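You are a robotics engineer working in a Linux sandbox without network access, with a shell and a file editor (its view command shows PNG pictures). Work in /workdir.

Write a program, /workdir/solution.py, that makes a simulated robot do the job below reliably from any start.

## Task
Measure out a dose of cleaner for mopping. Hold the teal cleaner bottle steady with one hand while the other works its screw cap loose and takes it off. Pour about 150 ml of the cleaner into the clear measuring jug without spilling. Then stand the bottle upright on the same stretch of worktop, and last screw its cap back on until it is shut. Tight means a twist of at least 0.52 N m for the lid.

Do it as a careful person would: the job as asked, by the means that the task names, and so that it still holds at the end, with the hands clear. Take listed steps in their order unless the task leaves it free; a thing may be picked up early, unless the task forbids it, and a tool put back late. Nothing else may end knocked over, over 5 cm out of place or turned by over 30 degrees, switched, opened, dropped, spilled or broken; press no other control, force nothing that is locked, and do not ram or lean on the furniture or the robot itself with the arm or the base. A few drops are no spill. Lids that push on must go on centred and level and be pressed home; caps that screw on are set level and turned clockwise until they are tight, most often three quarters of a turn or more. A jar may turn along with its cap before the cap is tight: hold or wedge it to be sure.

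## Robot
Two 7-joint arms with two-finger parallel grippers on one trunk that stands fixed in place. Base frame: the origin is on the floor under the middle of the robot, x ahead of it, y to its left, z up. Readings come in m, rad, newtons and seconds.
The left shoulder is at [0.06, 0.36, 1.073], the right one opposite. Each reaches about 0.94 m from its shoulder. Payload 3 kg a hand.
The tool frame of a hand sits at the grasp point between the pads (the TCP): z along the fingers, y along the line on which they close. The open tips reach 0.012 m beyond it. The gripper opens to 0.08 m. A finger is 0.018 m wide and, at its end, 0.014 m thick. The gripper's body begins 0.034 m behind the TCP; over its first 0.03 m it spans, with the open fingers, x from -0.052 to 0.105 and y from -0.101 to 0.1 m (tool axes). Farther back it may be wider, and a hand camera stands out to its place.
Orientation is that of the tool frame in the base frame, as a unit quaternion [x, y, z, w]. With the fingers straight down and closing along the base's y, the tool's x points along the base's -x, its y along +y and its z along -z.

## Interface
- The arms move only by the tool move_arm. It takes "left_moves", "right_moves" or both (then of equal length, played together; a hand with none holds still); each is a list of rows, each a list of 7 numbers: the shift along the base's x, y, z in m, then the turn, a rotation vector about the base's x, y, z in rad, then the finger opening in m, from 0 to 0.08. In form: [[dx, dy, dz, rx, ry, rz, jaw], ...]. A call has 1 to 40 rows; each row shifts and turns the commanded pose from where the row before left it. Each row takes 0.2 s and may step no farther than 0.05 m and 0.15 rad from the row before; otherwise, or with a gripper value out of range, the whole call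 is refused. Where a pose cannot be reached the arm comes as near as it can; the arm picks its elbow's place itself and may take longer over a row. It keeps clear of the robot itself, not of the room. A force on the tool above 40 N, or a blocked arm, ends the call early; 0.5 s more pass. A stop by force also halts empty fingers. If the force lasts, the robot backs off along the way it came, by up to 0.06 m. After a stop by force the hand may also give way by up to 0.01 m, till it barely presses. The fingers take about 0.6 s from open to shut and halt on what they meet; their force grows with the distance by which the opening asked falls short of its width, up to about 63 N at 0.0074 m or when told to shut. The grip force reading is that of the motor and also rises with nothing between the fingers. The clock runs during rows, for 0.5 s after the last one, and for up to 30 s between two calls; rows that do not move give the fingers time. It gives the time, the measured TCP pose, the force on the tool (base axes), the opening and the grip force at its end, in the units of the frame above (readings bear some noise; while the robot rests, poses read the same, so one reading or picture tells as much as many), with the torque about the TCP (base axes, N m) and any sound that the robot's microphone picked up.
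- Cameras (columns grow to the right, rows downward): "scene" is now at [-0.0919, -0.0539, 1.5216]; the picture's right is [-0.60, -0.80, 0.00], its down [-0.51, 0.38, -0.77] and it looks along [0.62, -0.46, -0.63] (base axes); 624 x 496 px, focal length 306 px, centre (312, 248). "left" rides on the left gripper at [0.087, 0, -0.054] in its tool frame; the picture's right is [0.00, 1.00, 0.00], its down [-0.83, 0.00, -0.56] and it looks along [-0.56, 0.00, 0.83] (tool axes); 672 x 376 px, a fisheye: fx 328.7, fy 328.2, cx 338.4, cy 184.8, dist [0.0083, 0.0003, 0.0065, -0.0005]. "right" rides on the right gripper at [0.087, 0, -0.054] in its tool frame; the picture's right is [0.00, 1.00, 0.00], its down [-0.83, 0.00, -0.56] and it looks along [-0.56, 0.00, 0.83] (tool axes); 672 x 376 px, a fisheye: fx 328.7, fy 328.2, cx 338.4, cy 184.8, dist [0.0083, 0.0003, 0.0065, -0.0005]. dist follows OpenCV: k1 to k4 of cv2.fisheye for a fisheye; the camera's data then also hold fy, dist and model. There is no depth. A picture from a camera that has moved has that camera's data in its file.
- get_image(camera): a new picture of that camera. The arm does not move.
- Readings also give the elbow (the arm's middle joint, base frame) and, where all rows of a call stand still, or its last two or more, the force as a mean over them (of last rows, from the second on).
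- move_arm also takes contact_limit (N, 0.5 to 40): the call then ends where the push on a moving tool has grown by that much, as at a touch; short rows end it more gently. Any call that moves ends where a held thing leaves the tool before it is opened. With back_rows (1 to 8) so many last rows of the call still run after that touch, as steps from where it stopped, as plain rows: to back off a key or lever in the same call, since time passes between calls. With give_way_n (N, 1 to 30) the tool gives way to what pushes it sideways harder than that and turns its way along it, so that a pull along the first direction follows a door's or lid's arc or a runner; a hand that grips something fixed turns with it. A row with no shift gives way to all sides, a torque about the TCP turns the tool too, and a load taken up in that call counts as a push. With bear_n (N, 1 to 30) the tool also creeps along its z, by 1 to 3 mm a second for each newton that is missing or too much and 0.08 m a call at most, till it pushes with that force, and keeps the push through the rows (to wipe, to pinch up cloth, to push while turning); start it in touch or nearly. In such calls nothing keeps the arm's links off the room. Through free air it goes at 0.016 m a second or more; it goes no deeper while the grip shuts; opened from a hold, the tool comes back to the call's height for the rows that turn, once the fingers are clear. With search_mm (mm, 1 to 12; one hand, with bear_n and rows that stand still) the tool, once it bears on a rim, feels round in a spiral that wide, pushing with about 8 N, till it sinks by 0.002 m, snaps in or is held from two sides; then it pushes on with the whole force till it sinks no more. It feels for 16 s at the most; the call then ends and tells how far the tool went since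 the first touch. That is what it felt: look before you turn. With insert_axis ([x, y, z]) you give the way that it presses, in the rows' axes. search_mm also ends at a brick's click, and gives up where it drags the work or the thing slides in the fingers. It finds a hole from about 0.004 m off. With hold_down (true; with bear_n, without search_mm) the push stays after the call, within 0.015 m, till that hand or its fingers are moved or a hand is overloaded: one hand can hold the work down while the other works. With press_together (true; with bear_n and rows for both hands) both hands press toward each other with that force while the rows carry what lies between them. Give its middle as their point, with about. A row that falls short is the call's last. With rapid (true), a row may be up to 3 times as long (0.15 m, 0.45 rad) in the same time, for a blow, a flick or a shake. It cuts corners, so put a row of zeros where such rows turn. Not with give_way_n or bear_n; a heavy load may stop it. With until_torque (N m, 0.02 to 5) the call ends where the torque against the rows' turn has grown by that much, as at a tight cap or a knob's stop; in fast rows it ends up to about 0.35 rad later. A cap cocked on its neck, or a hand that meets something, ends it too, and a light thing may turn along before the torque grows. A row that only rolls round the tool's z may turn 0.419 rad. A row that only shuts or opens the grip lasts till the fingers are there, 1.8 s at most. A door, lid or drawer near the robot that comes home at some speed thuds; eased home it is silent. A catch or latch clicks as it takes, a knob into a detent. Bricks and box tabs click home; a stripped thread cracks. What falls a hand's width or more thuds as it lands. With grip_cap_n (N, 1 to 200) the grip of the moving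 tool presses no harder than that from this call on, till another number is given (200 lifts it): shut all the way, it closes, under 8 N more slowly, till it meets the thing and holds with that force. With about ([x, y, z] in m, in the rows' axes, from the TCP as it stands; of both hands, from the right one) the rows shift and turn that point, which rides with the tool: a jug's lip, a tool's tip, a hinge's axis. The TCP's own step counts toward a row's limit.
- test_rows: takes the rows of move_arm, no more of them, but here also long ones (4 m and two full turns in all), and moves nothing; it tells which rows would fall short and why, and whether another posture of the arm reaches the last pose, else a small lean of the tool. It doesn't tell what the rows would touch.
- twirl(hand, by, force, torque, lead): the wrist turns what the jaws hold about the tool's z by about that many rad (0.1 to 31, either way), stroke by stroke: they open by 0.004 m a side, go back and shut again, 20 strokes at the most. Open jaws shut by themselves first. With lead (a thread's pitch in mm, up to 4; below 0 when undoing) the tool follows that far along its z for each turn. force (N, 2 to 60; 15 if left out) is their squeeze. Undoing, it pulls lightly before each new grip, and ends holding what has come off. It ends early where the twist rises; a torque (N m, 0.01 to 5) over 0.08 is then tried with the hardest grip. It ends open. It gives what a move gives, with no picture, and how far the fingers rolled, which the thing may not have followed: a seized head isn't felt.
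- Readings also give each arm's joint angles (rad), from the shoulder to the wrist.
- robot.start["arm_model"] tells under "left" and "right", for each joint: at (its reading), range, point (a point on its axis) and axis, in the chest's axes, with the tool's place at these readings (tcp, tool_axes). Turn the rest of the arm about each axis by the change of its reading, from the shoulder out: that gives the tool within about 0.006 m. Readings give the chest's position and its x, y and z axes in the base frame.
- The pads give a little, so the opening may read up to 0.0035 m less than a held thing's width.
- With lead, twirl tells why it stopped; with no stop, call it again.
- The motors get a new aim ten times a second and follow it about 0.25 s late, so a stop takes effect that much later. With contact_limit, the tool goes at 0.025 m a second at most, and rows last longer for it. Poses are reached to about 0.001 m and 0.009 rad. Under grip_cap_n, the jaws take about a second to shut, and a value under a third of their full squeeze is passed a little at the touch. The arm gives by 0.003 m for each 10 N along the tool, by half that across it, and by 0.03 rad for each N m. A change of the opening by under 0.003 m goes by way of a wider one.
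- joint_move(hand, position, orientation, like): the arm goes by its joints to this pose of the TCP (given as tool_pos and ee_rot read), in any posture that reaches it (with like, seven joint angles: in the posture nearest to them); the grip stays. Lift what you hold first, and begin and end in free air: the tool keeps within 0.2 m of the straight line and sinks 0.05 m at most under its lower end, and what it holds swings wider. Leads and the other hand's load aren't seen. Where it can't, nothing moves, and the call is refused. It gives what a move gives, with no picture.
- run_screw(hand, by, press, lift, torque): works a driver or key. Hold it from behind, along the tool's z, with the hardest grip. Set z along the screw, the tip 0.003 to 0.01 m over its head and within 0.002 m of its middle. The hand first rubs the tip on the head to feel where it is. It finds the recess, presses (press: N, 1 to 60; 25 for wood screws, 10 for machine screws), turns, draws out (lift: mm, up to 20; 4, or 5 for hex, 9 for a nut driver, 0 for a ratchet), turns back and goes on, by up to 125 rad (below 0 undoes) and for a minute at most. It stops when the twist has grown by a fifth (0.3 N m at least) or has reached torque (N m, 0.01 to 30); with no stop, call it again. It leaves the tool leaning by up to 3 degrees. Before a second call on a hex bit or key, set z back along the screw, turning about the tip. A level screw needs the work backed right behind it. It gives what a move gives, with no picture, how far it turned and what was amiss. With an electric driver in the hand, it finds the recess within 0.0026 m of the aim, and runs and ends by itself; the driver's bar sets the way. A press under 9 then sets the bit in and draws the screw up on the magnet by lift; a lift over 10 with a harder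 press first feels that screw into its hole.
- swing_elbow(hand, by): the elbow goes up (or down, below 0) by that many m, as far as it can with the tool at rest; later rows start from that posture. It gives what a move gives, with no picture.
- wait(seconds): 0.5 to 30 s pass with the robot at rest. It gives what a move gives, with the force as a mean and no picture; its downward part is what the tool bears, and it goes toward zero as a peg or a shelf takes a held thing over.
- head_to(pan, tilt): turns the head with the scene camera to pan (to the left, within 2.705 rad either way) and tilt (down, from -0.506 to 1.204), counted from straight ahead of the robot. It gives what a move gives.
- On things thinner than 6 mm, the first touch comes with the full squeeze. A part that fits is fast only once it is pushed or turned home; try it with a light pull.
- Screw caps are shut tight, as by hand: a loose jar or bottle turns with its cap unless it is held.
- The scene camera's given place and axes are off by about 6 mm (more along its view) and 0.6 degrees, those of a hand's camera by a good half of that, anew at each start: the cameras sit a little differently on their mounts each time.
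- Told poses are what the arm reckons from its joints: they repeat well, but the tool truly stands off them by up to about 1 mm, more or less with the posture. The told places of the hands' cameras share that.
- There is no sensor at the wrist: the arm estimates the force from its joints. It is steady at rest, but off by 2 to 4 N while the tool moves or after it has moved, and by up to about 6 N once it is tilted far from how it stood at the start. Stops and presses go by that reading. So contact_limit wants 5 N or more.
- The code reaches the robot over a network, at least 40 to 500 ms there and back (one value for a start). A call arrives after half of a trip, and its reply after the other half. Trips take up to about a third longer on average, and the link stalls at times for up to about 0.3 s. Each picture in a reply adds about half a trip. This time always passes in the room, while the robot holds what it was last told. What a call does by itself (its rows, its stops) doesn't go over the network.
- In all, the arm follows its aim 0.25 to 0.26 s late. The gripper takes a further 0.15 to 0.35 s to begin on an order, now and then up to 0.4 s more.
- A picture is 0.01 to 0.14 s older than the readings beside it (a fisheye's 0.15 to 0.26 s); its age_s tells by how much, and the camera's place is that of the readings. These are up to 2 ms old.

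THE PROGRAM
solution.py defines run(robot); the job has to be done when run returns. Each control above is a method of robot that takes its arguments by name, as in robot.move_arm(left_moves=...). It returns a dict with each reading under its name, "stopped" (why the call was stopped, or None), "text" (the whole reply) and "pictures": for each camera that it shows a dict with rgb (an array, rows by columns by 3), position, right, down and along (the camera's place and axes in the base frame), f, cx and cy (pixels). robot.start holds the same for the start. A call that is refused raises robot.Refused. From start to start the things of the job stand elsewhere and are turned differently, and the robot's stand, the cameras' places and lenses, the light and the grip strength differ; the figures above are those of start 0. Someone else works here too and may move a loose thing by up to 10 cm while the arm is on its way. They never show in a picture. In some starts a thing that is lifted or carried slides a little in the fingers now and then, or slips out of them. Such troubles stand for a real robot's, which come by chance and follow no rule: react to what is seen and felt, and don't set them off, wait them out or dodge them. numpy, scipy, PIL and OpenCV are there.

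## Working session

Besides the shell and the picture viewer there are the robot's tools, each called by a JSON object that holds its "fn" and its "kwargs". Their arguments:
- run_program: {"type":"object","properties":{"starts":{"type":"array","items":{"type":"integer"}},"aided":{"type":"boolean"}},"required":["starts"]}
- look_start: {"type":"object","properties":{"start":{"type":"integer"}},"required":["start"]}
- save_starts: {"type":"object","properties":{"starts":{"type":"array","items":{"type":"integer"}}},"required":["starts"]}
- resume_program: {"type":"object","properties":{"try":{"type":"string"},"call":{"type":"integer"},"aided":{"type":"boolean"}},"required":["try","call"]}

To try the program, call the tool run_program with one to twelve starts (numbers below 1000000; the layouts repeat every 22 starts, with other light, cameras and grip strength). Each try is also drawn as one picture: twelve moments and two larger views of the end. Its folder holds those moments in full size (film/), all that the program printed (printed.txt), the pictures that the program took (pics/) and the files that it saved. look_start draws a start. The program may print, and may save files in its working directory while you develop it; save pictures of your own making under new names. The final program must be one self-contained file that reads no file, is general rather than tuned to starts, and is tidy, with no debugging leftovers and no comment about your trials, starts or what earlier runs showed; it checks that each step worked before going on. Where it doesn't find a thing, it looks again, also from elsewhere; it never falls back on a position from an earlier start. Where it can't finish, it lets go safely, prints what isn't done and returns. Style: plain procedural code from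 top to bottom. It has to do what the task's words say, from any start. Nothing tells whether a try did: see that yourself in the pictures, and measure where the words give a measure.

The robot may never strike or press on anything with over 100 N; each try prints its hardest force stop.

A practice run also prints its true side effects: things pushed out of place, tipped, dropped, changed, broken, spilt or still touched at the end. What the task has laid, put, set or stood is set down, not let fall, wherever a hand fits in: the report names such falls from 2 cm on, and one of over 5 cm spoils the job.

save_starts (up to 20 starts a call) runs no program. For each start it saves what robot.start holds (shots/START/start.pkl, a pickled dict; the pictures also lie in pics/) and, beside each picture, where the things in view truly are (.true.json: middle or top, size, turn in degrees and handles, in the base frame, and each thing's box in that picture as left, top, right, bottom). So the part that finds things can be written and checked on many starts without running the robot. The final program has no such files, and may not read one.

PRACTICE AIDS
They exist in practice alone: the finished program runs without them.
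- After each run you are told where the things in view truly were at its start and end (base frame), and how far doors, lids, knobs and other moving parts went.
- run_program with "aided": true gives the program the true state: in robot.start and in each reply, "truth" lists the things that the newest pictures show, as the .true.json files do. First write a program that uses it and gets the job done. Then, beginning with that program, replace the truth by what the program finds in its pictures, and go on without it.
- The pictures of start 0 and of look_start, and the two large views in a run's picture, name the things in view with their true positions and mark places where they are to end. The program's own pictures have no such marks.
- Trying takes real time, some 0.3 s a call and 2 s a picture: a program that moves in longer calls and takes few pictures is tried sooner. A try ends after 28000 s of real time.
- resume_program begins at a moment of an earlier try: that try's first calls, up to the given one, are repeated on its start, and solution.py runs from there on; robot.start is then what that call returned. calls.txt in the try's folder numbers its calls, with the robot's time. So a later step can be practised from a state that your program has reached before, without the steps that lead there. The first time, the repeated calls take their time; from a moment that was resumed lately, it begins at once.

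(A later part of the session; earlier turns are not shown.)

```bash
cd /workdir && cat dev/p_job.py
```

```text
# ---------------------------------------------------------------- moving and looking

DOSE = 150.0
FLOW = 1.2              # ml in one splash, for the square of the degrees past the start of the flow
ML_PER_DEGREE = 49.0    # what has to be poured for the flow to start a degree later
OPEN = 0.08
CAP_WIDTH, BODY_WIDTH = 0.039, 0.059        # finger gaps on the cap and on the bottle
CAP_FORCE, FULL_FORCE = 20.0, 200.0
FLATTEST, STEEPEST = 70, 90                 # tilts of the splashes, in degrees
SLIDE_LIMITS = (0.01, 0.008, 0.12)          # along the bottle, along the fingers, and tipped (rad)
SEAT = np.array([0.0, 0.0, 0.004]), 0.0     # middle (tool axes) and tip of a cap that is gripped squarely
TIGHT = 0.8             # N m to which the cap is shut


class Trouble(Exception):
    """A step could not be done."""


def send(job, control, **arguments):
    """Calls the robot, keeps its readings and tells why it stopped, if it did."""
    job.now = getattr(job.robot, control)(**arguments)
    return job.now["stopped"] or ("out of reach" if "out of reach" in job.now["text"] else None)


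def pose(job, hand):
    return np.array(job.now[hand + "_tool_pos"]), Rotation.from_quat(job.now[hand + "_ee_rot"]).as_matrix()


def joints(job, hand):
    return np.array(job.now[hand + "_joint angles"])


def balls_now(job, hand):
    return arm_balls(job.arms[hand], joints(job, hand))


def holds(job, hand, width):
    return abs(job.now[hand + "_finger_gap"] - width) < 0.004


def rows_through(start, poses, jaw, step, spin):
    rows = []
    for tcp, axes in poses:
        shift, by = tcp - start[0], Rotation.from_matrix(axes @ start[1].T).as_rotvec()
        count = int(np.ceil(max(np.linalg.norm(shift) / step, np.linalg.norm(by) / spin, 0.001)))
        rows += [[*(shift / count).tolist(), *(by / count).tolist(), jaw]] * count
        start = tcp, axes
    return rows


def move(job, hand, poses, step=0.02, spin=0.1, **options):
    """Takes the hand through these poses; False if something stopped it."""
    rows = rows_through(pose(job, hand), poses, job.jaws[hand], step, spin) + [[0.0] * 6 + [job.jaws[hand]]]
    for first in range(0, len(rows), 40):
        if send(job, "move_arm", **{hand + "_moves": rows[first:first + 40]}, **options):
            return False
    return True


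def shift(job, hand, by, **options):
    tcp, axes = pose(job, hand)
    return move(job, hand, [(tcp + by, axes)], **options)


def set_jaw(job, hand, opening, **options):
    job.jaws[hand] = opening
    send(job, "move_arm", **{hand + "_moves": [[0.0] * 6 + [opening]]}, **options)


def grip(job, hand, force, width):
    """Shuts the fingers and tells whether they hold something of this width."""
    set_jaw(job, hand, 0.0, grip_cap_n=force)
    return holds(job, hand, width)


def travel(job, hand, goal):
    """Takes an arm by its joints to these angles, round what is in the way."""
    arm = job.arms[hand]
    for seed in range(6):
        corners = route(arm, job.room, joints(job, hand), goal, job.room["bottle"], balls_now(job, other(hand)), seed)
        if corners is None:
            continue
        stops = np.vstack([np.linspace(a, b, 2 + int(np.abs(b - a).max() * (1.25 + seed)))[1:]
                           for a, b in zip(corners, corners[1:])])
        try:
            for q, tcp, axes in zip(stops, *chain(arm, stops)[:2]):
                why = send(job, "joint_move", hand=hand, position=tcp.tolist(), like=q.tolist(),
                           orientation=Rotation.from_matrix(axes).as_quat().tolist())
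                if why:
                    break
        except job.robot.Refused:
            continue
        if not why:
            return
        if "left the tool" not in why:
            raise Trouble(f"the {hand} arm was stopped on its way")
    raise Trouble(f"there is no free way for the {hand} arm")


def make_room(job, hand, balls):
    """Parks this arm if it is in the way of the other one's balls."""
    if clearance(job.room, balls_now(job, hand), None, balls) < 0.04:
        goal = parking(job.arms[hand], job.room, joints(job, hand), job.room["bottle"], balls)
        if goal is None:
            raise Trouble(f"no place to park the {hand} arm")
        travel(job, hand, goal)


def prepare(job, camera, pic):
    pic = develop(pic)
    if camera in HANDS:
        tcp, axes = pose(job, camera)
        pic["position"] = pic["position"] + axes @ job.mounts[camera]
        if job.cap_in == camera:
            pic["cap"] = tcp, axes
    return pic


def look(job, *cameras):
    return [prepare(job, camera, job.robot.get_image(camera=camera)["pictures"][camera]) for camera in cameras]


def check_bottle(job, pics):
    """Finds the standing bottle anew and tells how far it is from where it was."""
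    shape = CAPPED if job.shut else UNCAPPED
    last = job.room["bottle"], job.yaw
    found = find_bottle(pics, shape, last) or find_bottle(look(job, "scene", *HANDS), shape, last)
    if not found:
        raise Trouble("the bottle is not to be seen")
    job.room["bottle"], job.yaw = np.r_[found[0][:2], job.room["corner"][2]], found[1]
    note("bottle", job.room["bottle"], np.degrees(found[1]) % 180, np.linalg.norm(job.room["bottle"] - last[0]))
    return np.linalg.norm(job.room["bottle"] - last[0])


def jug_seen(job, pics):
    """The jug's place in these pictures and whether it has been moved there; None if they leave it in doubt."""
    last = job.room["jug"]
    near, wide = (last + grid(*[np.arange(-far, far + 0.001, 0.005)] * 2, [0]) for far in (0.02, 0.12))
    (here, fits, _), (there, best, rival) = (find_jug(pics, places, job.poured) for places in (near, wide))
    note("jug", here, fits, there, best, rival)
    if fits > max(0.35, best - 0.1):
        return (last + here) / 2, False
    return (there, True) if best > max(0.5, rival + 0.08) else None


def jug_moved(job, pic):
    """Finds the jug anew in this picture, or else with the head, and tells whether it has been moved."""
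    found = jug_seen(job, [pic]) or jug_seen(job, look(job, "scene"))
    if not found:
        raise Trouble("the jug is not to be seen")
    job.room["jug"], moved = found
    return moved


def things_moved(job, *cameras):
    """Finds the standing bottle anew and tells whether it, or the jug if that shows, has been moved."""
    pics = look(job, *cameras)
    place, moved = jug_seen(job, pics) or (None, False)
    if moved:
        job.room["jug"] = place
    return check_bottle(job, pics) > 0.015 or moved


def held_pose(job):
    holder = job.plan["holder"]
    return find_held(look(job, holder)[0], *pose(job, holder), np.array([-BODY_GRIP, 0, BODY_BACK]))


def slid_badly(job):
    """Measures how the bottle has slid in the fingers and tells whether it needs a new grip."""
    if not holds(job, job.plan["holder"], BODY_WIDTH):
        return True
    found = held_pose(job)
    if found is not None and job.gripped_at is not None:
        job.slid = found - job.gripped_at
    note("slid", job.slid)
    return (np.abs(job.slid) > SLIDE_LIMITS).any()


def for_slide(job, poses):
    """Shifts the holder's poses so that the slid bottle keeps its height and, when tilted, its lip's place."""
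    up, out, tip = job.slid
    rise, aside = max(0.05 * abs(tip) - up, 0), out + tip * (MOUTH - BODY_GRIP)
    return [(tcp + rise * UP - aside * min(3 * (1 - axes[2, 0]), 1) * axes[:, 2], axes) for tcp, axes in poses]


# ---------------------------------------------------------------- the job

def begin(robot):
    start = robot.start
    arms = {hand: dict({key: np.array(value, float) for key, value in start["arm_model"][hand].items()},
                       chest=np.array(start["chest position"])) for hand in HANDS}
    job = SimpleNamespace(robot=robot, now=start, arms=arms, jaws={hand: OPEN for hand in HANDS}, mounts={},
                          plan=None, cap_in=None, lifted=False, shut=True, poured=0.0, peaks=[])
    for hand in HANDS:
        offset, score = mount_error(develop(start["pictures"][hand]), *pose(job, hand))
        job.mounts[hand] = offset * (score > 0.5)
    return job


def survey(job):
    """Finds the bottle, the worktop and the jug; if need be, with the head and the wrists turned."""
    pics = [prepare(job, camera, pic) for camera, pic in job.robot.start["pictures"].items()]
    pan, tilt = job.robot.start["head pan, tilt"]
    hands = {hand: pose(job, hand) for hand in HANDS}
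    for aside in (0.0, 0.3, -0.3, 0.6, -0.6):
        if aside:
            send(job, "head_to", pan=pan + aside, tilt=tilt)
            for hand, (tcp, axes) in hands.items():
                move(job, hand, [(tcp, turn(2 * aside * UP) @ axes)], spin=0.3)
            pics = look(job, "scene", *HANDS)
        found = find_bottle(pics, CAPPED)
        if not found:
            continue
        foot, job.yaw = found
        corner, inward, front, end = find_worktop(pics, foot)
        room = dict(corner=corner, inward=inward, bottle=foot)
        places = worktop_places(room, *grid(np.arange(0.05, 0.75, 0.005), np.arange(0.05, 0.5, 0.005)).T)
        jug, score, rival = find_jug(pics, places[np.linalg.norm(places - foot, axis=1) > 0.08])
        note("survey", foot, job.yaw, corner, inward, jug, front, end, score, rival)
        if min(front, end) > 0.18 and score > max(0.4, rival + 0.05):
            job.room = dict(room, jug=jug)
            return
    raise Trouble("the bottle and the jug were not found on a worktop")


def plans(job, **held):
    found = plan_job(job.arms, job.room, **held)
    if not found:
        raise Trouble("found no way to pour into the jug")
    note({k: v for k, v in found[0].items() if k not in ("joints", "over_cap", "watch")})
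    return found


def in_place(job):
    return (np.linalg.norm(job.room["bottle"] - job.plan["spot"]) < 0.02
            and abs(wrap(job.plan["azimuth"] - job.yaw, np.pi)) < 0.22)


def set_down(job, hand, height):
    """Lowers what the hand holds till the worktop takes it, by this height at most."""
    shift(job, hand, -height * UP, step=0.0012, contact_limit=11)


def fetch(job):
    """Takes the shut bottle by its cap to its spot, close over the worktop."""
    foot = job.room["bottle"]
    way = plan_fetch(job.arms, job.room, foot, job.yaw, job.plan)
    if way is None:
        raise Trouble("the bottle is out of reach")
    hand, tcps, axes = way["hand"], way["tcps"], way["axes"]
    make_room(job, other(hand), arm_balls(job.arms[hand], way["joints"]))
    travel(job, hand, way["joints"][0])
    if things_moved(job, hand, "scene"):
        job.plan = plans(job)[0]
        return
    cap = tcps[1] + job.room["bottle"] - foot
    if move(job, hand, [(cap - HOVER * axes[1, :, 2], axes[1])]) and move(job, hand, [(cap, axes[1])], contact_limit=8):
        if grip(job, hand, CAP_FORCE, CAP_WIDTH):
            if shift(job, hand, 0.008 * UP, step=0.004):
                move(job, hand, [(tcp + 0.008 * UP, a) for tcp, a in zip(tcps[2:-1], axes[2:-1])], step=0.012)
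            if holds(job, hand, CAP_WIDTH):
                set_down(job, hand, 0.012)
            tcp, now = pose(job, hand)
            job.room["bottle"] = np.r_[tcp[:2], foot[2]]
            job.yaw += Rotation.from_matrix(now @ axes[1].T).as_rotvec()[2]
        set_jaw(job, hand, OPEN)
    shift(job, hand, -HOVER * pose(job, hand)[1][:, 2])
    check_bottle(job, look(job, hand, "scene"))


def grip_body(job):
    """Comes in on the standing bottle's narrow side and grips it; False, with the hand back, if that fails."""
    holder = job.plan["holder"]
    azimuth = np.arctan2(*pose(job, holder)[1][1::-1, 2])
    tcp, axes = hold_pose(job.room["bottle"], azimuth + wrap(job.yaw - azimuth, np.pi))
    before = [(tcp - STAND_OFF * axes[:, 2], axes)]
    if move(job, holder, before) and move(job, holder, [(tcp, axes)], contact_limit=7):
        if grip(job, holder, FULL_FORCE, BODY_WIDTH):
            job.gripped_at, job.slid = held_pose(job), np.zeros(3)
            return True
        set_jaw(job, holder, OPEN)
    move(job, holder, before)
    return False


def close_in(job):
    """Brings one hand over the bottle and the other one beside it; False if something is moved meanwhile."""
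    holder, capper = job.plan["holder"], job.plan["capper"]
    make_room(job, holder, arm_balls(job.arms[capper], job.plan["over_cap"]))
    travel(job, capper, job.plan["over_cap"])
    if things_moved(job, capper, "scene"):
        return False
    travel(job, holder, job.plan["joints"][0])
    return not things_moved(job, capper, holder)


def take_hold(job):
    """Brings the bottle to where both hands can work on it, and grips its body."""
    job.plan = plans(job)[0]
    for _ in range(10):
        if not in_place(job):
            fetch(job)
        elif not close_in(job):
            job.plan = plans(job)[0]
        elif in_place(job) and grip_body(job):
            return
    raise Trouble("could not take hold of the bottle")


def look_at_neck(job):
    """The open bottle's foot and the cap's seat in the fingers; if need be, as seen from higher up."""
    for _ in range(3):
        pic = look(job, job.cap_in)[0]
        neck, seat = find_mouth(pic, job.room["bottle"]), find_held_cap(pic)
        note("neck", neck, pic.get("dbg"))
        if neck is not None and seat is not None:
            return neck, seat
        shift(job, job.cap_in, 0.015 * UP)
    raise Trouble("the bottle's mouth or the cap is not to be seen")


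def unscrew(job):
    """Undoes the cap between the fingers, lifts it and notes how it stood over the bottle's mouth."""
    hand = job.plan["capper"]
    set_jaw(job, hand, job.jaws[hand], grip_cap_n=FULL_FORCE)
    for _ in range(3):
        if "come off" in str(send(job, "twirl", hand=hand, by=-16.0, force=CAP_FORCE, lead=-4.0, torque=2.0)):
            break
    else:
        raise Trouble("the cap does not come off")
    grip(job, hand, CAP_FORCE, CAP_WIDTH)
    job.cap_in, job.cap_off, job.shut = hand, pose(job, hand), False
    job.cap_joints, job.neck, job.seat = job.plan["over_cap"], job.room["bottle"], SEAT
    if not shift(job, hand, HOVER * UP, contact_limit=8) or not holds(job, hand, CAP_WIDTH):
        raise Trouble("the cap did not come up with the hand")
    job.cap_joints = joints(job, hand)
    job.neck, job.seat = look_at_neck(job)


def take_cap_off(job):
    hand = job.plan["capper"]
    axes = hand_axes(np.arctan2(*pose(job, hand)[1][1::-1, 0]) + np.pi, np.pi / 2, -1)
    pics = []
    for roll in (np.pi / 2, -np.pi / 2):
        steps = [(job.room["bottle"] + (CAP_GRIP + HOVER) * UP, turn(part * roll * UP) @ axes) for part in (0, 1)]
        move(job, hand, steps, spin=0.3)
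        pics += look(job, hand)
    foot = find_top(pics, CAPPED, job.room["bottle"], job.yaw)
    note("top", foot)
    if foot is None:
        raise Trouble("the cap is not to be seen")
    job.room["bottle"] = np.r_[foot[:2], job.room["bottle"][2]]
    move(job, hand, [(foot + (CAP_GRIP + HOVER) * UP, axes)], spin=0.3)
< truncated lines 357-370 >
...ap to these joint angles, and notes if the cap has left it."""
    hand = job.plan["capper"]
    travel(job, hand, goal)
    if job.cap_in and not holds(job, hand, CAP_WIDTH):
        job.cap_in = None
        set_jaw(job, hand, OPEN)


def prepare_pour(job):
    """Brings the watching hand into place, for a way to pour that the robot says it can follow."""
    holder, capper = job.plan["holder"], job.plan["capper"]
    azimuth = np.arctan2(*pose(job, holder)[1][1::-1, 2])
    for _ in range(4):
        for plan in plans(job, holders=[holder], held=(joints(job, holder), azimuth)):
            job.plan = plan
            bring_cap(job, plan["watch"])
            if jug_moved(job, look(job, capper)[0]):
                break
            stands = carry_way(job.room, plan["spot"], azimuth, plan["heading"], plan["roll"])
            job.way = [hold_pose(*stand) for stand in stands] + [tilted(job, tilt) for tilt in range(5, 56, 5)]
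            pouring = [tilted(job, tilt) for tilt in range(60, STEEPEST + 1, 5)]
            rows = rows_through(pose(job, holder), job.way + pouring, 0.0, 1.0, 1.0)
            if "fall short" not in job.robot.test_rows(**{holder + "_moves": rows})["text"]:
                return
    raise Trouble("found no way to pour into the jug")


def carry(job, poses):
    return move(job, job.plan["holder"], for_slide(job, poses), step=0.015, spin=0.06)


def carry_to_jug(job):
    """Carries the open bottle low over the worktop, with an eye on it and the jug; False if it doesn't get there."""
    job.lifted = True
    for stage in (job.way[:3], job.way[3:6], job.way[6:]):
        if not carry(job, stage) or slid_badly(job) or jug_moved(job, look(job, job.plan["capper"])[0]):
            return False
    return True


def next_helping(job):
    return min(45, 0.7 * (DOSE - job.poured) + 5)


def next_peak(job):
    """The tilt for the next splash, from the start of the flow that explains what the splashes so far gave."""
    if not job.peaks:
        return FLATTEST
    onsets = np.arange(50, STEEPEST, 0.02)
    total = np.zeros(len(onsets))
    for peak in job.peaks:
        total += FLOW * np.clip(peak - onsets - total / ML_PER_DEGREE, 0, None) ** 2
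    onset = onsets[np.abs(total - job.poured).argmin()] + job.poured / ML_PER_DEGREE
    return min(onset + np.sqrt(next_helping(job) / FLOW), job.peaks[-1] + 2.5)


def splash(job, peak):
    """Tips the bottle to this tilt for a second, and back to where nothing flows; False if it is stopped."""
    holder = job.plan["holder"]
    tilts = [*np.linspace(55, peak, 10), *[peak] * 5, *np.linspace(peak, 55, 11)[1:], *[55] * 4]
    way = for_slide(job, [tilted(job, tilt) for tilt in tilts])
    if send(job, "move_arm", **{holder + "_moves": rows_through(pose(job, holder), way, 0.0, 0.05, 0.15)}):
        move(job, holder, way[:1], step=0.03, spin=0.14)
        return False
    job.peaks.append(peak)
    return True


def pour(job):
    """Pours in ever smaller splashes and reads the level after each, till the dose is in or something is amiss."""
    while not dosed(job):
        peak = next_peak(job)
        if peak > STEEPEST:
            raise Trouble("the jug does not fill")
        smooth = splash(job, peak)
        pic = look(job, job.plan["capper"])[0]
        moved = jug_moved(job, pic)
        seen = find_liquid(pic, job.room["jug"])
        # The level cannot fall: after such a misreading the splash is taken to have given what it was meant to.
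        job.poured = seen if seen > job.poured - 10 else job.poured + next_helping(job)
        note("POUR", peak, job.poured)
        if slid_badly(job) or moved or not smooth:
            return


def dosed(job):
    return job.poured > DOSE - 5


def grip_anew(job):
    """Backs off from the bottle that it has let go, makes sure that it stands, and grips it again."""
    holder = job.plan["holder"]
    tcp, axes = pose(job, holder)
    out = BODY_BACK + job.slid[1] - job.slid[2] * BODY_GRIP
    left_at = np.r_[(tcp + out * axes[:, 2])[:2], job.room["corner"][2]], np.arctan2(*axes[1::-1, 2])
    job.room["bottle"], job.yaw = left_at
    send(job, "wait", seconds=1.0)
    shift(job, holder, -STAND_OFF * axes[:, 2])
    for doubt in (0.012, 0.0, 0.0):
        off = check_bottle(job, look(job, holder))
        if off < doubt:
            job.room["bottle"], job.yaw = left_at
        if off < 0.15 and grip_body(job):
            return
    raise Trouble("could not take hold of the bottle again")


def stand_bottle(job):
    """Takes the bottle back the way it came, lets it stand and holds it anew; also if it is lost on the way."""
    holder = job.plan["holder"]
    for _ in range(4):
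        if not job.lifted:
            return
        at, turned = pose(job, holder)
        nearest = np.argmin([np.linalg.norm(tcp - at) + np.linalg.norm(axes - turned) for tcp, axes in job.way])
        for stage in (job.way[nearest:4:-1], job.way[min(nearest, 5)::-1]):
            arrived = holds(job, holder, BODY_WIDTH) and carry(job, stage)
            slid_badly(job)
        if holds(job, holder, BODY_WIDTH):
            if not arrived:
                continue
            set_down(job, holder, pose(job, holder)[0][2] - job.way[0][0][2] + LIFT + min(job.slid[0], 0) + 0.004)
        set_jaw(job, holder, OPEN)
        job.lifted = False
        grip_anew(job)
        job.lifted = not arrived
    if job.lifted:
        raise Trouble("the bottle could not be brought back")


def measure_out(job):
    for _ in range(10):
        prepare_pour(job)
        if carry_to_jug(job):
            pour(job)
        stand_bottle(job)
        if dosed(job):
            return
    raise Trouble("the pour was cut short again and again")


def reach_for_cap(job):
    """Looks for the fallen cap, if need be from several places, and brings a hand high over it."""
    lookouts = [(place, UP) for place in worktop_places(job.room, [1.0, 0.15, 0.45, 0.8], [0.1] * 4)]
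    aim = way = None
    for _ in range(9):
        cap = way and find_loose_cap(look(job, way["hand"]), job.room["bottle"])
        if cap and np.linalg.norm(cap[0] - aim[0]) < 0.012 and abs(cap[1] @ aim[1]) > 0.97:
            return way, cap
        cap = cap or find_loose_cap(look(job, "scene", *HANDS), job.room["bottle"])
        note("cap", cap)
        if not cap and not lookouts:
            break
        aim = cap or lookouts.pop()
        way = plan_pick(job.arms, job.room, job.plan["capper"], *aim[:2])
        if way:
            note("pick", way["hand"], way["cost"], way["pitch"])
            make_room(job, other(way["hand"]), arm_balls(job.arms[way["hand"]], way["joints"]))
            travel(job, way["hand"], way["joints"][0])
    raise Trouble("the cap has fallen out of sight or reach")


def lay_cap(job, pitch=np.pi / 2, turns=0):
    """Sets the cap, which is gripped at this pitch, down in a free place and gives it so many quarter turns."""
    hand = job.cap_in
    rest = plan_rest(job.arms, job.room, job.plan["capper"], hand, [pitch, *QUARTER_TURN[:2 * turns]])
    if rest is None:
        raise Trouble("there is no place for the cap")
    make_room(job, other(hand), arm_balls(job.arms[hand], rest[1]))
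    travel(job, hand, rest[1][0])
    job.cap_in = None
    before, after = hand_axes(rest[0], QUARTER_TURN, -1)
    while holds(job, hand, CAP_WIDTH):
        set_down(job, hand, pose(job, hand)[0][2] - job.room["corner"][2] - 0.01)
        if not turns:
            break
        turns, tcp = turns - 1, pose(job, hand)[0] + 0.003 * UP
        set_jaw(job, hand, 0.052)
        if move(job, hand, [(tcp, before)], contact_limit=10) and grip(job, hand, CAP_FORCE, CAP_WIDTH):
            move(job, hand, [(tcp + 0.02 * UP, before), (tcp + 0.02 * UP, after)])
    set_jaw(job, hand, OPEN)
    draw_back(job, hand, 0.07 * UP)


def pick_up_cap(job):
    """Gets the fallen cap into the capper's hand with its top up; it is handed on and tipped over as need be."""
    for _ in range(10):
        way, (middle, axis, upright) = reach_for_cap(job)
        hand, high = way["hand"], pose(job, way["hand"])
        move(job, hand, [(middle + 0.003 * UP, way["axes"])], contact_limit=8)
        grip(job, hand, CAP_FORCE, CAP_WIDTH)
        move(job, hand, [high])
        if not holds(job, hand, CAP_WIDTH):
            set_jaw(job, hand, OPEN)
            continue
        job.cap_in, mine = hand, hand == job.plan["capper"]
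        if mine and upright and way["pitch"] < 1.6:
            return
        lay_cap(job, way["pitch"], 1 + int(axis[2] > 0.5) if mine and not upright else 0)
    raise Trouble("the fallen cap could not be picked up with its top up")


def recover_cap(job):
    """Lets go of the bottle, picks the cap up with the hand that is better placed, and holds the bottle again."""
    let_go_of_bottle(job)
    plan = plan_shutting(job.arms, job.room, job.yaw)
    if plan is None:
        raise Trouble("the bottle is out of reach")
    job.plan = plan
    note("shutting", job.plan["capper"], job.plan["cost"])
    pick_up_cap(job)
    for _ in range(3):
        if close_in(job) and grip_body(job):
            job.cap_joints, job.neck, job.seat = job.plan["over_cap"], job.room["bottle"], SEAT
            job.cap_off = np.r_[job.neck[:2], job.cap_off[0][2]], pose(job, job.plan["capper"])[1]
            return
    raise Trouble("could not take hold of the bottle again")


def set_cap(job):
    """Sets the cap level on the neck and feels for it if need be; False, with the hand back, if it stays on the rim.

    A cap that has slid in the fingers is set accordingly and then gripped anew.
    """
    hand = job.cap_in
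    tcp, axes = job.cap_off
    move(job, hand, [(tcp + job.room["bottle"] - job.neck + HOVER * UP, axes)])
    job.room["bottle"], (middle, tip) = look_at_neck(job)
    tcp = tcp + job.room["bottle"] - job.neck
    slid = np.linalg.norm(middle - job.seat[0]) > 0.002 or abs(tip - job.seat[1]) > 0.07
    turned = axes @ turn([0, job.seat[1] - tip, 0]) if slid else axes
    over = tcp + slid * (axes @ job.seat[0] - turned @ middle)
    move(job, hand, [(over + 0.025 * UP, turned), (over + 0.014 * UP, turned)], contact_limit=12)
    move(job, hand, [(over - 0.006 * UP, turned)], step=0.001, contact_limit=12)
    for search in ({}, {"search_mm": 5}):
        if pose(job, hand)[0][2] > over[2]:
            send(job, "move_arm", **{hand + "_moves": [[0.0] * 7] * 15}, bear_n=8, insert_axis=[0, 0, -1], **search)
    seated = pose(job, hand)[0] - over
    if seated[2] > 0.003 or not holds(job, hand, CAP_WIDTH):
        move(job, hand, [(over + seated * [1, 1, 0] + HOVER * UP, axes)])
        return False
    if slid:
        set_jaw(job, hand, 0.06)
        move(job, hand, [(tcp + seated, axes)], step=0.005, contact_limit=8)
        grip(job, hand, CAP_FORCE, CAP_WIDTH)
    return True


def tighten(job):
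    """Turns the cap on the neck till it is tight; False if it binds too soon or never takes."""
    hand = job.plan["capper"]
    set_jaw(job, hand, job.jaws[hand], grip_cap_n=FULL_FORCE)
    rolled, why = 0.0, None
    while not why and rolled < 15:
        why = send(job, "twirl", hand=hand, by=10.0, force=CAP_FORCE, lead=4.0, torque=TIGHT)
        rolled += max(float(job.now["fingers rolled"]), 1.0)
    job.jaws[hand], job.cap_in = job.now[hand + "_finger_gap"], None
    return "torque asked" in str(why) and rolled > 3.0


def cap_on_neck(job):
    """Tells whether the lost cap has fallen onto the neck; if so, the hand over it has gripped it."""
    hand = job.plan["capper"]
    tcp, axes = pose(job, hand)
    if find_mouth(look(job, hand)[0], job.room["bottle"]) is None:
        if move(job, hand, [(job.room["bottle"] + (CAP_GRIP + 0.004) * UP, axes)], contact_limit=8):
            if grip(job, hand, CAP_FORCE, CAP_WIDTH):
                return True
        set_jaw(job, hand, OPEN)
        move(job, hand, [(tcp, axes)])
    return False


def screw_cap_on(job):
    """Puts the cap back and shuts it. One that has fallen is fetched, and one that sits wrong is taken off again."""
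    for _ in range(6):
        if job.shut:
            return
        bring_cap(job, job.cap_joints)
        if set_cap(job) if job.cap_in else cap_on_neck(job):
            job.shut = tighten(job)
            if not job.shut:
                unscrew(job)
        elif not job.cap_in:
            recover_cap(job)
    if not job.shut:
        raise Trouble("the cap does not go on tight")


def draw_back(job, hand, by):
    tcp, axes = pose(job, hand)
    for _ in range(3):
        if move(job, hand, [(tcp + by, axes)], contact_limit=10) or np.linalg.norm(pose(job, hand)[0] - tcp) > HOVER:
            return
    raise Trouble(f"the {hand} hand does not come free")


def let_go_of_cap(job):
    """Takes the hand off the cap. A pad that clings to it drags the opening hand along, and is rolled off first."""
    if job.cap_in and holds(job, job.cap_in, CAP_WIDTH):
        lay_cap(job)
    for hand in HANDS:
        if np.linalg.norm(pose(job, hand)[0] - job.room["bottle"] - CAP_GRIP * UP) > 0.03:
            continue
        for roll in (-0.5, 0.5, 0.5, -0.5):
            set_jaw(job, hand, 0.05)
            tcp, axes = pose(job, hand)
            set_jaw(job, hand, 0.064)
            if np.linalg.norm(pose(job, hand)[0] - tcp) < 0.0007:
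                break
            set_jaw(job, hand, CAP_WIDTH + 0.003)
            move(job, hand, [(tcp, turn(roll * UP) @ axes)])
        set_jaw(job, hand, OPEN)
        draw_back(job, hand, 0.07 * UP)


def let_go_of_bottle(job):
    """Takes the hand off the bottle, if it is down, and makes sure that it stands."""
    if job.lifted:
        raise Trouble("it is not on the worktop")
    for hand in HANDS:
        tcp, axes = pose(job, hand)
        if np.linalg.norm(tcp - job.room["bottle"] - BODY_GRIP * UP) < 0.06:
            set_jaw(job, hand, OPEN)
            draw_back(job, hand, -0.09 * axes[:, 2])
    check_bottle(job, look(job, *HANDS))


def attempt(job, *steps):
    """Does these steps in order, up to one that fails, and tells whether all were done."""
    try:
        for step in steps:
            step(job)
    except (Trouble, job.robot.Refused) as why:
        print(f"Could not {step.__name__.replace('_', ' ')}: {why}.")
        return False
    return True


def run(robot):
    job = begin(robot)
    clear = True
    if attempt(job, survey):
        for _ in range(2):
            attempt(job, take_hold, take_cap_off, measure_out)
            attempt(job, stand_bottle, screw_cap_on)
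            clear = attempt(job, let_go_of_cap) & attempt(job, let_go_of_bottle)
            if dosed(job) or not (clear and job.shut):
                break
    print(f"The jug holds about {job.poured:.0f} ml of cleaner.")
    for done, lack in ((dosed(job), "the dose is not measured out"), (job.shut, "the cap is not on tight"),
                       (clear, "the bottle is not seen to stand free on the worktop")):
        if not done:
            print(f"Not done: {lack}.")
```

```bash
cd /workdir && cat dev/p_plan.py
```

```text
# ---------------------------------------------------------------- arms and the room

CAMERA = np.array([0.087, 0.0, -0.054])
CAMERA_DIP = 0.597
# Balls that cover a hand: x, y, z in tool axes, and radius.
HAND_BALLS = np.array([(0, 0.045, -0.008, 0.02), (0, -0.045, -0.008, 0.02), (0, 0, -0.004, 0.022),
                       (0, 0.068, -0.068, 0.039), (0, -0.068, -0.068, 0.039), (0, 0, -0.075, 0.042),
                       (0.087, 0, -0.054, 0.022), (0, 0, -0.13, 0.055), (0, 0, -0.2, 0.062)])
RADII = np.r_[HAND_BALLS[:, 3], 0.07, 0.055, 0.07, 0.07, 0.075, 0.075, 0.075, 0.085, 0.08, 0.08, 0.08, 0.08]
JUG_REACH = 0.108       # from the jug's axis to the end of its handle
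FREE_DEPTH = 0.275      # behind this, the worktop is taken to be full of other things
CAP_GRIP = 0.241        # height of the TCP on the cap, over the bottle's foot
BODY_GRIP = 0.105       # height of the TCP on the body
BODY_BACK = 0.018       # the short fingers hold the bottle this far from its axis
STAND_OFF = 0.07        # the holding hand comes in from this far
HOVER = 0.045           # the hand for the cap comes down from this far
NECK = 0.016
MOUTH = 0.248
LIFT = 0.02             # the open bottle is carried this high
QUARTER_TURN = np.radians([66, 140])        # pitches of the hand between which it tips a loose cap over
# The lip's way into the pour: tilt in degrees, distance short of the jug's axis, height over the worktop.
LIP_WAY = np.array([(0, 0.19, MOUTH + LIFT), (15, 0.155, 0.278), (30, 0.115, 0.284), (45, 0.077, 0.281),
                    (55, 0.048, 0.271), (65, 0.025, 0.25), (75, 0.015, 0.218), (82, 0.016, 0.198),
                    (92, 0.018, 0.187)])


def other(hand):
    return HANDS[hand == "left"]


def wrap(angle, period=2 * np.pi):
    return (angle + period / 2) % period - period / 2


def carried(axes, vector):
    return (axes @ np.asarray(vector)[..., None])[..., 0]


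def hand_axes(azimuth, pitch, side):
    """Tool axes for fingers that point along azimuth and pitch; side 1 has the camera above, -1 below."""
    azimuth, pitch, side = (v[..., None] for v in np.broadcast_arrays(azimuth, pitch, side))
    z = level(azimuth[..., 0]) * np.cos(pitch) - UP * np.sin(pitch)
    y = level(azimuth[..., 0] - np.pi / 2) * side
    return np.stack([np.cross(y, z), y, z], -1)


def chain(arm, q):
    """TCP, tool axes, and a point and the axis of each joint, for rows of joint angles."""
    axes, shift = np.tile(np.eye(3), (len(q), 1, 1)), np.tile(arm["chest"], (len(q), 1))
    points, spins = [], []
    for i, (point, axis) in enumerate(zip(arm["point"], arm["axis"])):
        points.append(axes @ point + shift)
        spins.append(axes @ axis)
        cross = np.cross(np.eye(3), axis / np.linalg.norm(axis))
        angle = (q[:, i] - arm["at"][i])[:, None, None]
        axes = axes @ (np.eye(3) + np.sin(angle) * cross + (1 - np.cos(angle)) * (cross @ cross))
        shift = points[-1] - axes @ point
    return axes @ arm["tcp"] + shift, axes @ arm["tool_axes"].T, np.stack(points, 1), np.stack(spins, 1)


def solve(arm, q, tcp, axes, rounds):
    """Joint angles near q for these poses, eased away from their limits, and the error that is left."""
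    low, high = arm["range"].T
    for k in range(rounds + 1):
        at, now, points, spins = chain(arm, q)
        error = np.c_[tcp - at, 0.3 * Rotation.from_matrix(axes @ now.swapaxes(1, 2)).as_rotvec()]
        if k == rounds:
            return q, np.linalg.norm(error, axis=1)
        columns = np.concatenate([np.cross(spins, at[:, None] - points), 0.3 * spins], 2)
        jacobian = columns.swapaxes(1, 2)
        ease = -0.15 * ((2 * q - low - high) / (high - low)) ** 5 * (k < rounds - 2)
        wanted = (error - carried(jacobian, ease))[..., None]
        step = ease + (columns @ np.linalg.solve(jacobian @ columns + 2e-4 * np.eye(6), wanted))[..., 0]
        q = np.clip(q + step * np.minimum(1, 0.5 / (np.abs(step).max(1, keepdims=True) + 1e-9)), low, high)


def hand_balls(tcp, axes):
    return tcp[..., None, :] + HAND_BALLS[:, :3] @ axes.swapaxes(-1, -2)


def arm_balls(arm, q):
    """Centres of balls that cover the arm, in the order of RADII."""
    tcp, axes, points, spins = chain(arm, q.reshape(-1, 7))
    shoulder, elbow, wrist = points[:, 1], points[:, 3], points[:, 5]
    flank = wrist + 0.075 * arm["axis"][0, 2] * spins[:, 5]
    bulges = [flank, flank - 0.12 * arm["axis"][0, 2] * spins[:, 4], elbow + 0.06 * spins[:, 3],
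              elbow - 0.06 * spins[:, 3], shoulder + 0.07 * spins[:, 1], shoulder - 0.07 * spins[:, 1]]
    links = [wrist, (2 * wrist + elbow) / 3, (wrist + 2 * elbow) / 3, elbow, (elbow + shoulder) / 2, shoulder]
    return np.concatenate([hand_balls(tcp, axes), np.stack(bulges + links, 1)], 1).reshape(q.shape[:-1] + (-1, 3))


def on_worktop(room, points):
    """Distance from the worktop's left end, depth behind its front edge and height over it."""
    d = points - room["corner"]
    return d @ level(room["inward"] - np.pi / 2), d @ level(room["inward"]), d[..., 2]


def worktop_places(room, along, depth):
    return room["corner"] + np.c_[along, depth] @ [level(room["inward"] - np.pi / 2), level(room["inward"])]


def free_depth(room, along):
    """How far back the worktop is free: deeper where the jug or the bottle stands, or a fallen cap lies."""
    free = FREE_DEPTH
    for thing, more in [(room["jug"], 0.0), (room["bottle"], 0.08)] + [(cap, 0.1) for cap in room.get("caps", [])]:
        its_along, its_depth, _ = on_worktop(room, thing)
        free = np.maximum(free, its_depth + more - 0.7 * np.maximum(np.abs(along - its_along) - 0.1, 0))
    return free


def clearance(room, balls, bottle=None, other_arm=None):
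    """The least room that an arm's balls have from the furniture, the jug, the bottle and the other arm."""
    def beyond(a, b):
        return np.hypot(np.maximum(a, 0), np.maximum(b, 0)) + np.minimum(np.maximum(a, b), 0)

    radii = RADII[:balls.shape[-2]]
    along, depth, height = on_worktop(room, balls)
    gaps = [along + 0.22, 0.58 - depth, beyond(-depth, height), beyond(free_depth(room, along) - depth, height - 0.245)]
    stands = [(room["jug"], room.get("jug_reach", JUG_REACH), JUG_HEIGHT)]
    if bottle is not None:
        stands += [(foot, *size) for foot in np.atleast_2d(bottle) for size in ((0.05, 0.17), (0.022, 0.251))]
    for foot, radius, top in stands:
        gaps.append(beyond(np.linalg.norm((balls - foot)[..., :2], axis=-1) - radius, balls[..., 2] - foot[2] - top))
    if other_arm is not None:
        for centres in other_arm.reshape(-1, len(RADII), 3):
            gaps.append((np.linalg.norm(balls[..., None, :] - centres, axis=-1) - RADII).min(-1) - 0.015)
    return (np.min(gaps, 0) - radii).min(-1)


def cramped(gap):
    """A cost that rises as room runs out; what would touch is ruled out."""
    return np.clip(1 - gap / 0.05, 0, None) ** 2 + 100.0 * (gap < 0)


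def strain(arm, q):
    """A cost for joints near their limits, a stretched elbow and a straight wrist."""
    low, high = arm["range"].T
    near = np.c_[np.minimum(q - low, high - q) / 0.6, (q[:, 3] - 0.45) / 0.7, np.abs(q[:, 5]) / 0.6]
    return 2 * (np.clip(1 - near, 0, None) ** 2).sum(1)


def best_ways(arm, room, tcps, axes, costs, bottle=None, other_arm=None, start=None):
    """Ranks ways (rows of poses) by how well the arm follows them: a list of (cost, index, joint angles).

    Without start, each way is tried from several postures. An arm that is a little cramped at start may stay so.
    """
    grace = 0.0 if start is None else np.clip(0.01 - clearance(room, arm_balls(arm, start)), 0, 0.025)
    shoulder = arm["chest"] + arm["point"][1]
    wrists = tcps - 0.207 * axes[..., 2]
    rough = costs + cramped(clearance(room, hand_balls(tcps, axes), bottle, other_arm).min(1) + grace)
    rough += 100.0 * (np.linalg.norm(wrists - shoulder, axis=-1).max(1) > 0.805)
    index = np.argsort(rough)[:min(400, np.sum(rough < 100))]
    if not len(index):
        return []
    if start is None:
        seeds = np.array([(0, 0.3, 0, 1.7, j5, 1.2, j7) for j5 in (-1.5, 1.5) for j7 in (-2.3, 0.7)])
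        index, q = np.repeat(index, len(seeds)), np.tile(seeds, (len(index), 1))
        aim = wrists[index, 0] - shoulder
        q[:, 0] = np.arctan2(aim[:, 1], aim[:, 0]) * arm["axis"][0, 2]
    else:
        q = np.tile(start, (len(index), 1))
    joints, worst = np.zeros((len(q), 0, 7)), np.zeros(len(q))
    for k in range(tcps.shape[1]):
        last = q
        q, error = solve(arm, q, tcps[index, k], axes[index, k], 7 if k else 30)
        balls = arm_balls(arm, q)
        fellow = (np.linalg.norm(balls - shoulder * [1, -1, 1], axis=-1) - RADII).min(1) - 0.145
        cost = strain(arm, q) + cramped(np.minimum(clearance(room, balls, bottle, other_arm) + grace, fellow))
        keep = (error < 0.003) & (cost < 100) & ((np.abs(q - last).max(1) < 1.2) | (k == 0))
        joints = np.concatenate([joints, q[:, None]], 1)[keep]
        index, q, worst = index[keep], q[keep], np.maximum(worst, cost)[keep]
        if not len(index):
            return []
    total = worst + costs[index]
    return [(total[i], index[i], joints[i]) for i in np.argsort(total)]


# ---------------------------------------------------------------- planning the job

def hold_pose(foot, azimuth):
    """TCP and tool axes that hold the upright bottle from its narrow side."""
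    axes = hand_axes(azimuth, 0.0, 1)
    return foot + BODY_GRIP * UP - BODY_BACK * axes[..., 2], axes


def pour_pose(jug, heading, tilt):
    """The bottle's foot, and its turn from upright, when tilted (degrees) along heading over the jug."""
    short, height = (np.interp(tilt, LIP_WAY[:, 0], LIP_WAY[:, k]) for k in (1, 2))
    tip = turn(np.radians(tilt) * level(heading + np.pi / 2))
    lip = jug - short * level(heading) + height * UP
    return lip - carried(tip, MOUTH * UP + NECK * level(heading)), tip


def carry_way(room, spot, azimuth, heading, roll, count=6):
    """Feet and azimuths of the upright bottle from over its spot to where the pour begins, well clear of the jug."""
    centre = room["jug"] + LIFT * UP
    begin, end = spot - room["jug"], pour_pose(room["jug"], heading, 0)[0] - centre
    least = np.minimum(np.linalg.norm(begin, axis=-1, keepdims=True), 0.195)
    swing = wrap(heading + roll * np.pi / 2 - azimuth)
    line = [(begin + share * (end - begin), azimuth + share * swing) for share in np.linspace(0, 1, count)]
    return [(centre + foot * np.maximum(least / np.linalg.norm(foot, axis=-1, keepdims=True), 1), turned)
            for foot, turned in line]


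def pour_way(room, spot, azimuth, heading, roll):
    """Poses of the holding hand from the bottle's spot into the pour."""
    poses = [hold_pose(*stand) for stand in carry_way(room, spot, azimuth, heading, roll)]
    grip, upright = hold_pose(np.zeros(3), heading + roll * np.pi / 2)
    for tilt in (25, 50, 70, 90):
        foot, tip = pour_pose(room["jug"], heading, tilt)
        poses.append((foot + carried(tip, grip), tip @ upright))
    return poses


def stacked(poses):
    return np.stack([p[0] for p in poses], -2), np.stack([p[1] for p in poses], -3)


def from_shoulder(arm, points):
    """Azimuth of these points as seen from the arm's shoulder."""
    aim = points - arm["chest"] - arm["point"][1]
    return np.arctan2(aim[..., 1], aim[..., 0])


def cap_ways(arm, room, spots, other_arm=None):
    """Ways down onto the cap of a bottle at these spots, with the wrist in the middle of its range."""
    axes = hand_axes(from_shoulder(arm, spots) + np.pi / 4 * arm["axis"][0, 2], np.pi / 2, -1)
    poses = [(spots + (CAP_GRIP + over) * UP, axes) for over in (HOVER, 0.0)]
    return best_ways(arm, room, *stacked(poses), np.zeros(len(spots)), other_arm=other_arm)


def watch_ways(arm, room, plan, pouring):
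    """Poses from which this hand's camera sees jug and lip past the pouring arm, whose balls are given."""
    heading = plan["heading"]
    feet = np.array([foot for foot, _ in carry_way(room, plan["spot"], 0.0, heading, plan["roll"], 16)])
    around, dip, far, aside = grid(np.radians(np.arange(0, 360, 8)), [0.35, 0.45, 0.55, 0.65, 0.8], [0.29, 0.33, 0.38],
                                   [-0.55, 0.55]).T
    eye = room["jug"] + 0.09 * UP + far[:, None] * (np.sin(dip)[:, None] * UP - np.cos(dip)[:, None] * level(around))
    axes = hand_axes(around, dip + CAMERA_DIP, -1)
    axes = turn(aside[:, None] * carried(axes, (-np.cos(CAMERA_DIP), 0, -np.sin(CAMERA_DIP)))) @ axes
    tcp = eye - carried(axes, CAMERA)
    leaning = [pour_pose(room["jug"], heading, tilt) for tilt in (15, 30, 45, 60, 75)]
    body = np.vstack([foot + np.linspace(0.02, 0.22, 6)[:, None] * tip[:, 2] for foot, tip in leaning])
    blockers, sizes = np.vstack([pouring[-2], pouring[-1], body[-6:-1]]), np.r_[RADII, RADII, [0.045] * 5]
    sight = (passing(eye[:, None], room["jug"] + 0.02 * UP, blockers) - sizes).min(1)
    swept = np.vstack([body, *[feet + height * UP for height in (0.1, 0.16, 0.22)]])
    nearest = np.linalg.norm(hand_balls(tcp, axes)[:, :, None] - swept, axis=-1).min(2)
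    apart = (nearest - HAND_BALLS[:, 3]).min(1) - 0.065
    along, depth, _ = on_worktop(room, tcp)
    costs = (cramped(sight - 0.04) + cramped(apart) + 0.5 * np.abs(np.cos(around - heading)) + 12 * (dip - 0.45) ** 2
             + 5 * (far - 0.29) + 0.3 * ((along > 0.72) | (depth < 0.04)))
    return best_ways(arm, room, tcp[:, None], axes[:, None], costs, feet, pouring)


def least_costs(ways):
    """For each index among these ranked ways, its least cost and its joint angles."""
    return {index: (cost, q) for cost, index, q in ways[::-1]}


def holding_plans(arms, room, holder, spots, held):
    """For each heading from which this hand can pour, its best ways to get there from one of the spots."""
    headings, rolls = grid(room["inward"] + np.radians(np.arange(-150, 151, 10)), [-1, 1]).T
    ends = pour_pose(room["jug"], headings, 0)[0]
    along, depth, _ = on_worktop(room, ends)
    exposed = 2.0 * ((depth < 0.045) | (along > 0.72)) + 100.0 * (depth > free_depth(room, along) - 0.05)
    tipping = pour_way(room, ends - LIFT * UP, headings, headings, rolls)[-5:]
    pouring = least_costs(best_ways(arms[holder], room, *stacked(tipping), exposed))
    capping = {0: (0.0, None)} if held else least_costs(cap_ways(arms[other(holder)], room, spots))
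    if not pouring or not capping:
        return []
    choices = grid(sorted(capping), sorted(pouring), [0] if held else [-0.8, -0.4, 0, 0.4, 0.8])
    place, way = choices[:, :2].astype(int).T
    spot, end, heading, roll = spots[place], ends[way], headings[way], rolls[way]
    azimuth = np.full(len(spot), held[1]) if held else heading + roll * np.pi / 2 - choices[:, 2]
    costs = (np.array([capping[i][0] + pouring[k][0] for i, k in zip(place, way)])
             + 100.0 * (passing(spot, end, room["jug"]) < 0.1)
             + 0.1 * np.abs(wrap(heading + roll * np.pi / 2 - azimuth))
             + 0.3 * np.linalg.norm(spot - room["bottle"], axis=1) + 2.0 * np.linalg.norm(end - spot, axis=1))
    tcp, axes = hold_pose(spot, azimuth)
    poses = [] if held else [(tcp - STAND_OFF * axes[..., 2], axes), (tcp, axes)]
    poses += pour_way(room, spot, azimuth, heading, roll)
    ways = least_costs(best_ways(arms[holder], room, *stacked(poses), costs, start=held and held[0]))
    ranked = sorted(ways, key=lambda i: ways[i][0])
    return [dict(cost=ways[i][0], joints=ways[i][1], holder=holder, capper=other(holder), spot=spot[i],
                 azimuth=azimuth[i], heading=heading[i], roll=roll[i])
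            for k in pouring for i in [i for i in ranked if way[i] == k][:4]]


def plan_job(arms, room, holders=HANDS, held=None):
    """Ranks plans: the hand that holds, the spot where the bottle is opened and shut, and the way to pour.

    With held (joint angles and azimuth) the bottle is in the hand already and keeps its spot.
    """
    bottle, jug = room["bottle"], room["jug"]
    spots = worktop_places(room, *grid(np.arange(0.09, 0.69, 0.03), [0.08, 0.12, 0.16]).T)
    spots = spots[(passing(bottle, spots, jug) > min(0.165, np.linalg.norm(bottle - jug) - 0.003))
                  & (np.linalg.norm(spots - jug, axis=1) > 0.18)]
    spots = bottle[None] if held else spots
    plans = [plan for holder in holders for plan in holding_plans(arms, room, holder, spots, held)]
    whole = []
    for plan in sorted(plans, key=lambda plan: plan["cost"]):
        if len(whole) >= 4 and plan["cost"] > min(p["cost"] for p in whole) - 0.3:
            break
        arm, balls = arms[plan["capper"]], arm_balls(arms[plan["holder"]], plan["joints"])
        capping = [(0.0, 0, [None])] if held else cap_ways(arm, room, plan["spot"][None], balls[:2])
        watching = capping and watch_ways(arm, room, plan, balls)
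        if watching:
            cost = plan["cost"] + 0.5 * capping[0][0] + 0.5 * watching[0][0]
            whole.append(dict(plan, cost=cost, over_cap=capping[0][2][0], watch=watching[0][2][0]))
    return sorted(whole, key=lambda plan: plan["cost"])


def plan_fetch(arms, room, foot, yaw, plan):
    """The hand and the way that take the bottle by its cap to the planned spot and, if they can, turn it."""
    needed = wrap(plan["azimuth"] - yaw, np.pi)
    options = []
    for hand, arm in arms.items():
        aside, pitch, by = grid(np.radians(np.arange(-180, 180, 20)), np.radians([90, 70, 50, 30]),
                                [needed, needed - np.copysign(np.pi, needed), 0.0]).T
        azimuth = from_shoulder(arm, foot) + aside
        poses = [(foot + share * (plan["spot"] - foot) + CAP_GRIP * UP + 0 * by[:, None],
                  hand_axes(azimuth + max(0, 1.25 * share - 0.25) * by, pitch, -1)) for share in np.linspace(0, 1, 6)]
        ends = [(tcp - HOVER * axes[..., 2], axes) for tcp, axes in (poses[0], poses[-1])]
        tcps, axes = stacked(ends[:1] + poses + ends[1:])
        unturned = np.abs(wrap(by - needed, np.pi)) > 0.1
        costs = 0.1 * np.abs(by) + 0.6 * (np.pi / 2 - pitch) + 2.0 * unturned + 0.05 * np.abs(aside)
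        costs += 100.0 * (unturned & (np.linalg.norm(plan["spot"] - foot) < 0.03))
        for cost, i, joints in best_ways(arm, room, tcps, axes, costs)[:1]:
            options.append(dict(cost=cost, hand=hand, joints=joints, tcps=tcps[i], axes=axes[i]))
    return min(options, key=lambda option: option["cost"], default=None)


def plan_pick(arms, room, capper, middle, axis):
    """The hand and the way from high up onto a loose cap: the capper straight down, or the other one leaning."""
    azimuth, pitch = grid(np.radians(np.arange(0, 360, 15)), np.radians([90, 110, 130])).T
    if axis[2] < 0.5:
        azimuth = np.arctan2(axis[1], axis[0]) + np.pi * (azimuth > np.pi)
    axes = hand_axes(azimuth, pitch, -1)
    poses = stacked([(middle + 0.02 * UP - back * axes[..., 2], axes) for back in (0.24, 0.12, 0.0)])
    options, narrow = [], dict(room, caps=[middle], jug_reach=0.075)
    for hand, arm in arms.items():
        costs = 9 * (pitch - pitch.min()) if hand == capper else 9 * (1 + pitch.max() - pitch)
        costs += 0.2 * np.abs(wrap(azimuth - room["inward"]))
        for cost, i, joints in best_ways(arm, narrow, *poses, costs, room["bottle"])[:1]:
            options.append(dict(cost=cost, hand=hand, joints=joints, pitch=pitch[i], axes=axes[i]))
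    return min(options, key=lambda option: option["cost"], default=None)


def plan_rest(arms, room, capper, hand, pitches):
    """Azimuth and joint angles for this hand at these pitches, low over a free place within the capper's reach."""
    along, depth, azimuth = grid(np.arange(0.08, 0.7, 0.03), [0.07, 0.11, 0.16], np.radians(np.arange(0, 360, 20))).T
    tcp = worktop_places(room, along, depth) + 0.05 * UP
    far = np.linalg.norm(tcp - arms[capper]["chest"] - arms[capper]["point"][1], axis=1)
    poses = stacked([(tcp, hand_axes(azimuth, pitch, -1)) for pitch in pitches])
    ways = best_ways(arms[hand], room, *poses, far - 3 * depth + 100.0 * (far > 0.74), room["bottle"])
    return (azimuth[ways[0][1]], ways[0][2]) if ways else None


def plan_shutting(arms, room, yaw):
    """The hands for shutting the bottle where it stands; if it can be, with a capper that has room to tip a cap."""
    tcp, axes = hold_pose(room["bottle"], yaw + np.array([0, np.pi]))
    poses = stacked([(tcp - STAND_OFF * axes[..., 2], axes), (tcp, axes)])
    options = []
    for holder, capper in (HANDS, HANDS[::-1]):
        for cost, _, joints in best_ways(arms[holder], room, *poses, np.zeros(2))[:1]:
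            cost += 20.0 * (plan_rest(arms, room, capper, capper, [np.pi / 2, *QUARTER_TURN]) is None)
            holding = arm_balls(arms[holder], joints)
            for more, _, over in cap_ways(arms[capper], room, room["bottle"][None], holding)[:1]:
                options.append(dict(cost=cost + more, holder=holder, capper=capper, joints=joints, over_cap=over[0]))
    return min(options, key=lambda option: option["cost"], default=None)


def parking(arm, room, q, bottle, other_arm):
    """Joint angles, near q, with the hand high up and out of the way of the other arm's balls."""
    azimuth, far, high = grid(np.radians(np.arange(-90, 91, 15)), [0.3, 0.38, 0.46], [0.27, 0.36]).T
    tcp = arm["chest"] + arm["point"][1] + far[:, None] * level(azimuth) + high[:, None] * UP
    costs = np.linalg.norm(tcp - chain(arm, q[None])[0], axis=1)
    ways = best_ways(arm, room, tcp[:, None], hand_axes(azimuth, np.pi / 2, -1)[:, None], costs, bottle, other_arm)
    return ways[0][2][0] if ways else None


def route(arm, room, start, goal, bottle, other_arm, seed=0):
    """Corners of a free way through joint space from start to goal, or None."""
    def gaps(q):
        balls = arm_balls(arm, q)
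        hand = balls[..., :len(HAND_BALLS), :]
        own = np.minimum(np.linalg.norm((hand - balls[..., -1:, :])[..., :2], axis=-1) - 0.17, hand[..., 0] - 0.1)
        free = np.minimum(own, hand[..., 2] - room["corner"][2]).min(-1)
        return np.minimum(clearance(room, balls, bottle, other_arm), free)

    random = np.random.default_rng(seed)
    share = np.linspace(0, 1, 9)[1:, None]
    ends = gaps(np.array([start, goal]))
    ramp = np.minimum(np.minimum(ends[0] + np.linspace(0, 0.2, 24), ends[1] + np.linspace(0.2, 0, 24)), 0.025)
    best = start + np.array([[1 / 3], [2 / 3]]) * (goal - start)
    if not seed and (gaps(np.linspace(start, goal, 25)[1:]) > ramp - 0.003).all():
        return [start, goal]
    for count, spread in [(700, 0.6)] + [(150, spread) for spread in (0.4, 0.3, 0.25, 0.2, 0.15, 0.15, 0.1, 0.1)]:
        noise = 0.7 * random.normal(size=(count, 1, 7)) + 0.7 * random.normal(size=(count, 2, 7))
        vias = np.clip(best + noise * np.linspace(0, spread, count)[:, None, None], *(arm["range"] + [0.1, -0.1]).T)
        corners = np.concatenate([np.tile(start, (count, 1, 1)), vias, np.tile(goal, (count, 1, 1))], 1)
        legs = np.diff(corners, axis=1)
        gap = gaps((corners[:, :-1, None] + share * legs[:, :, None]).reshape(count, 24, 7))
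        lack = np.maximum(ramp - gap, 0).max(1)
        costs = np.linalg.norm(legs, axis=-1).sum(1) + 4 * (np.clip(1 - gap / 0.06, 0, None) ** 2).mean(1)
        costs += lack * 15 / spread
        best, short = vias[costs.argmin()], lack[costs.argmin()]
    return [start, *best, goal] if short < 0.012 else None
```

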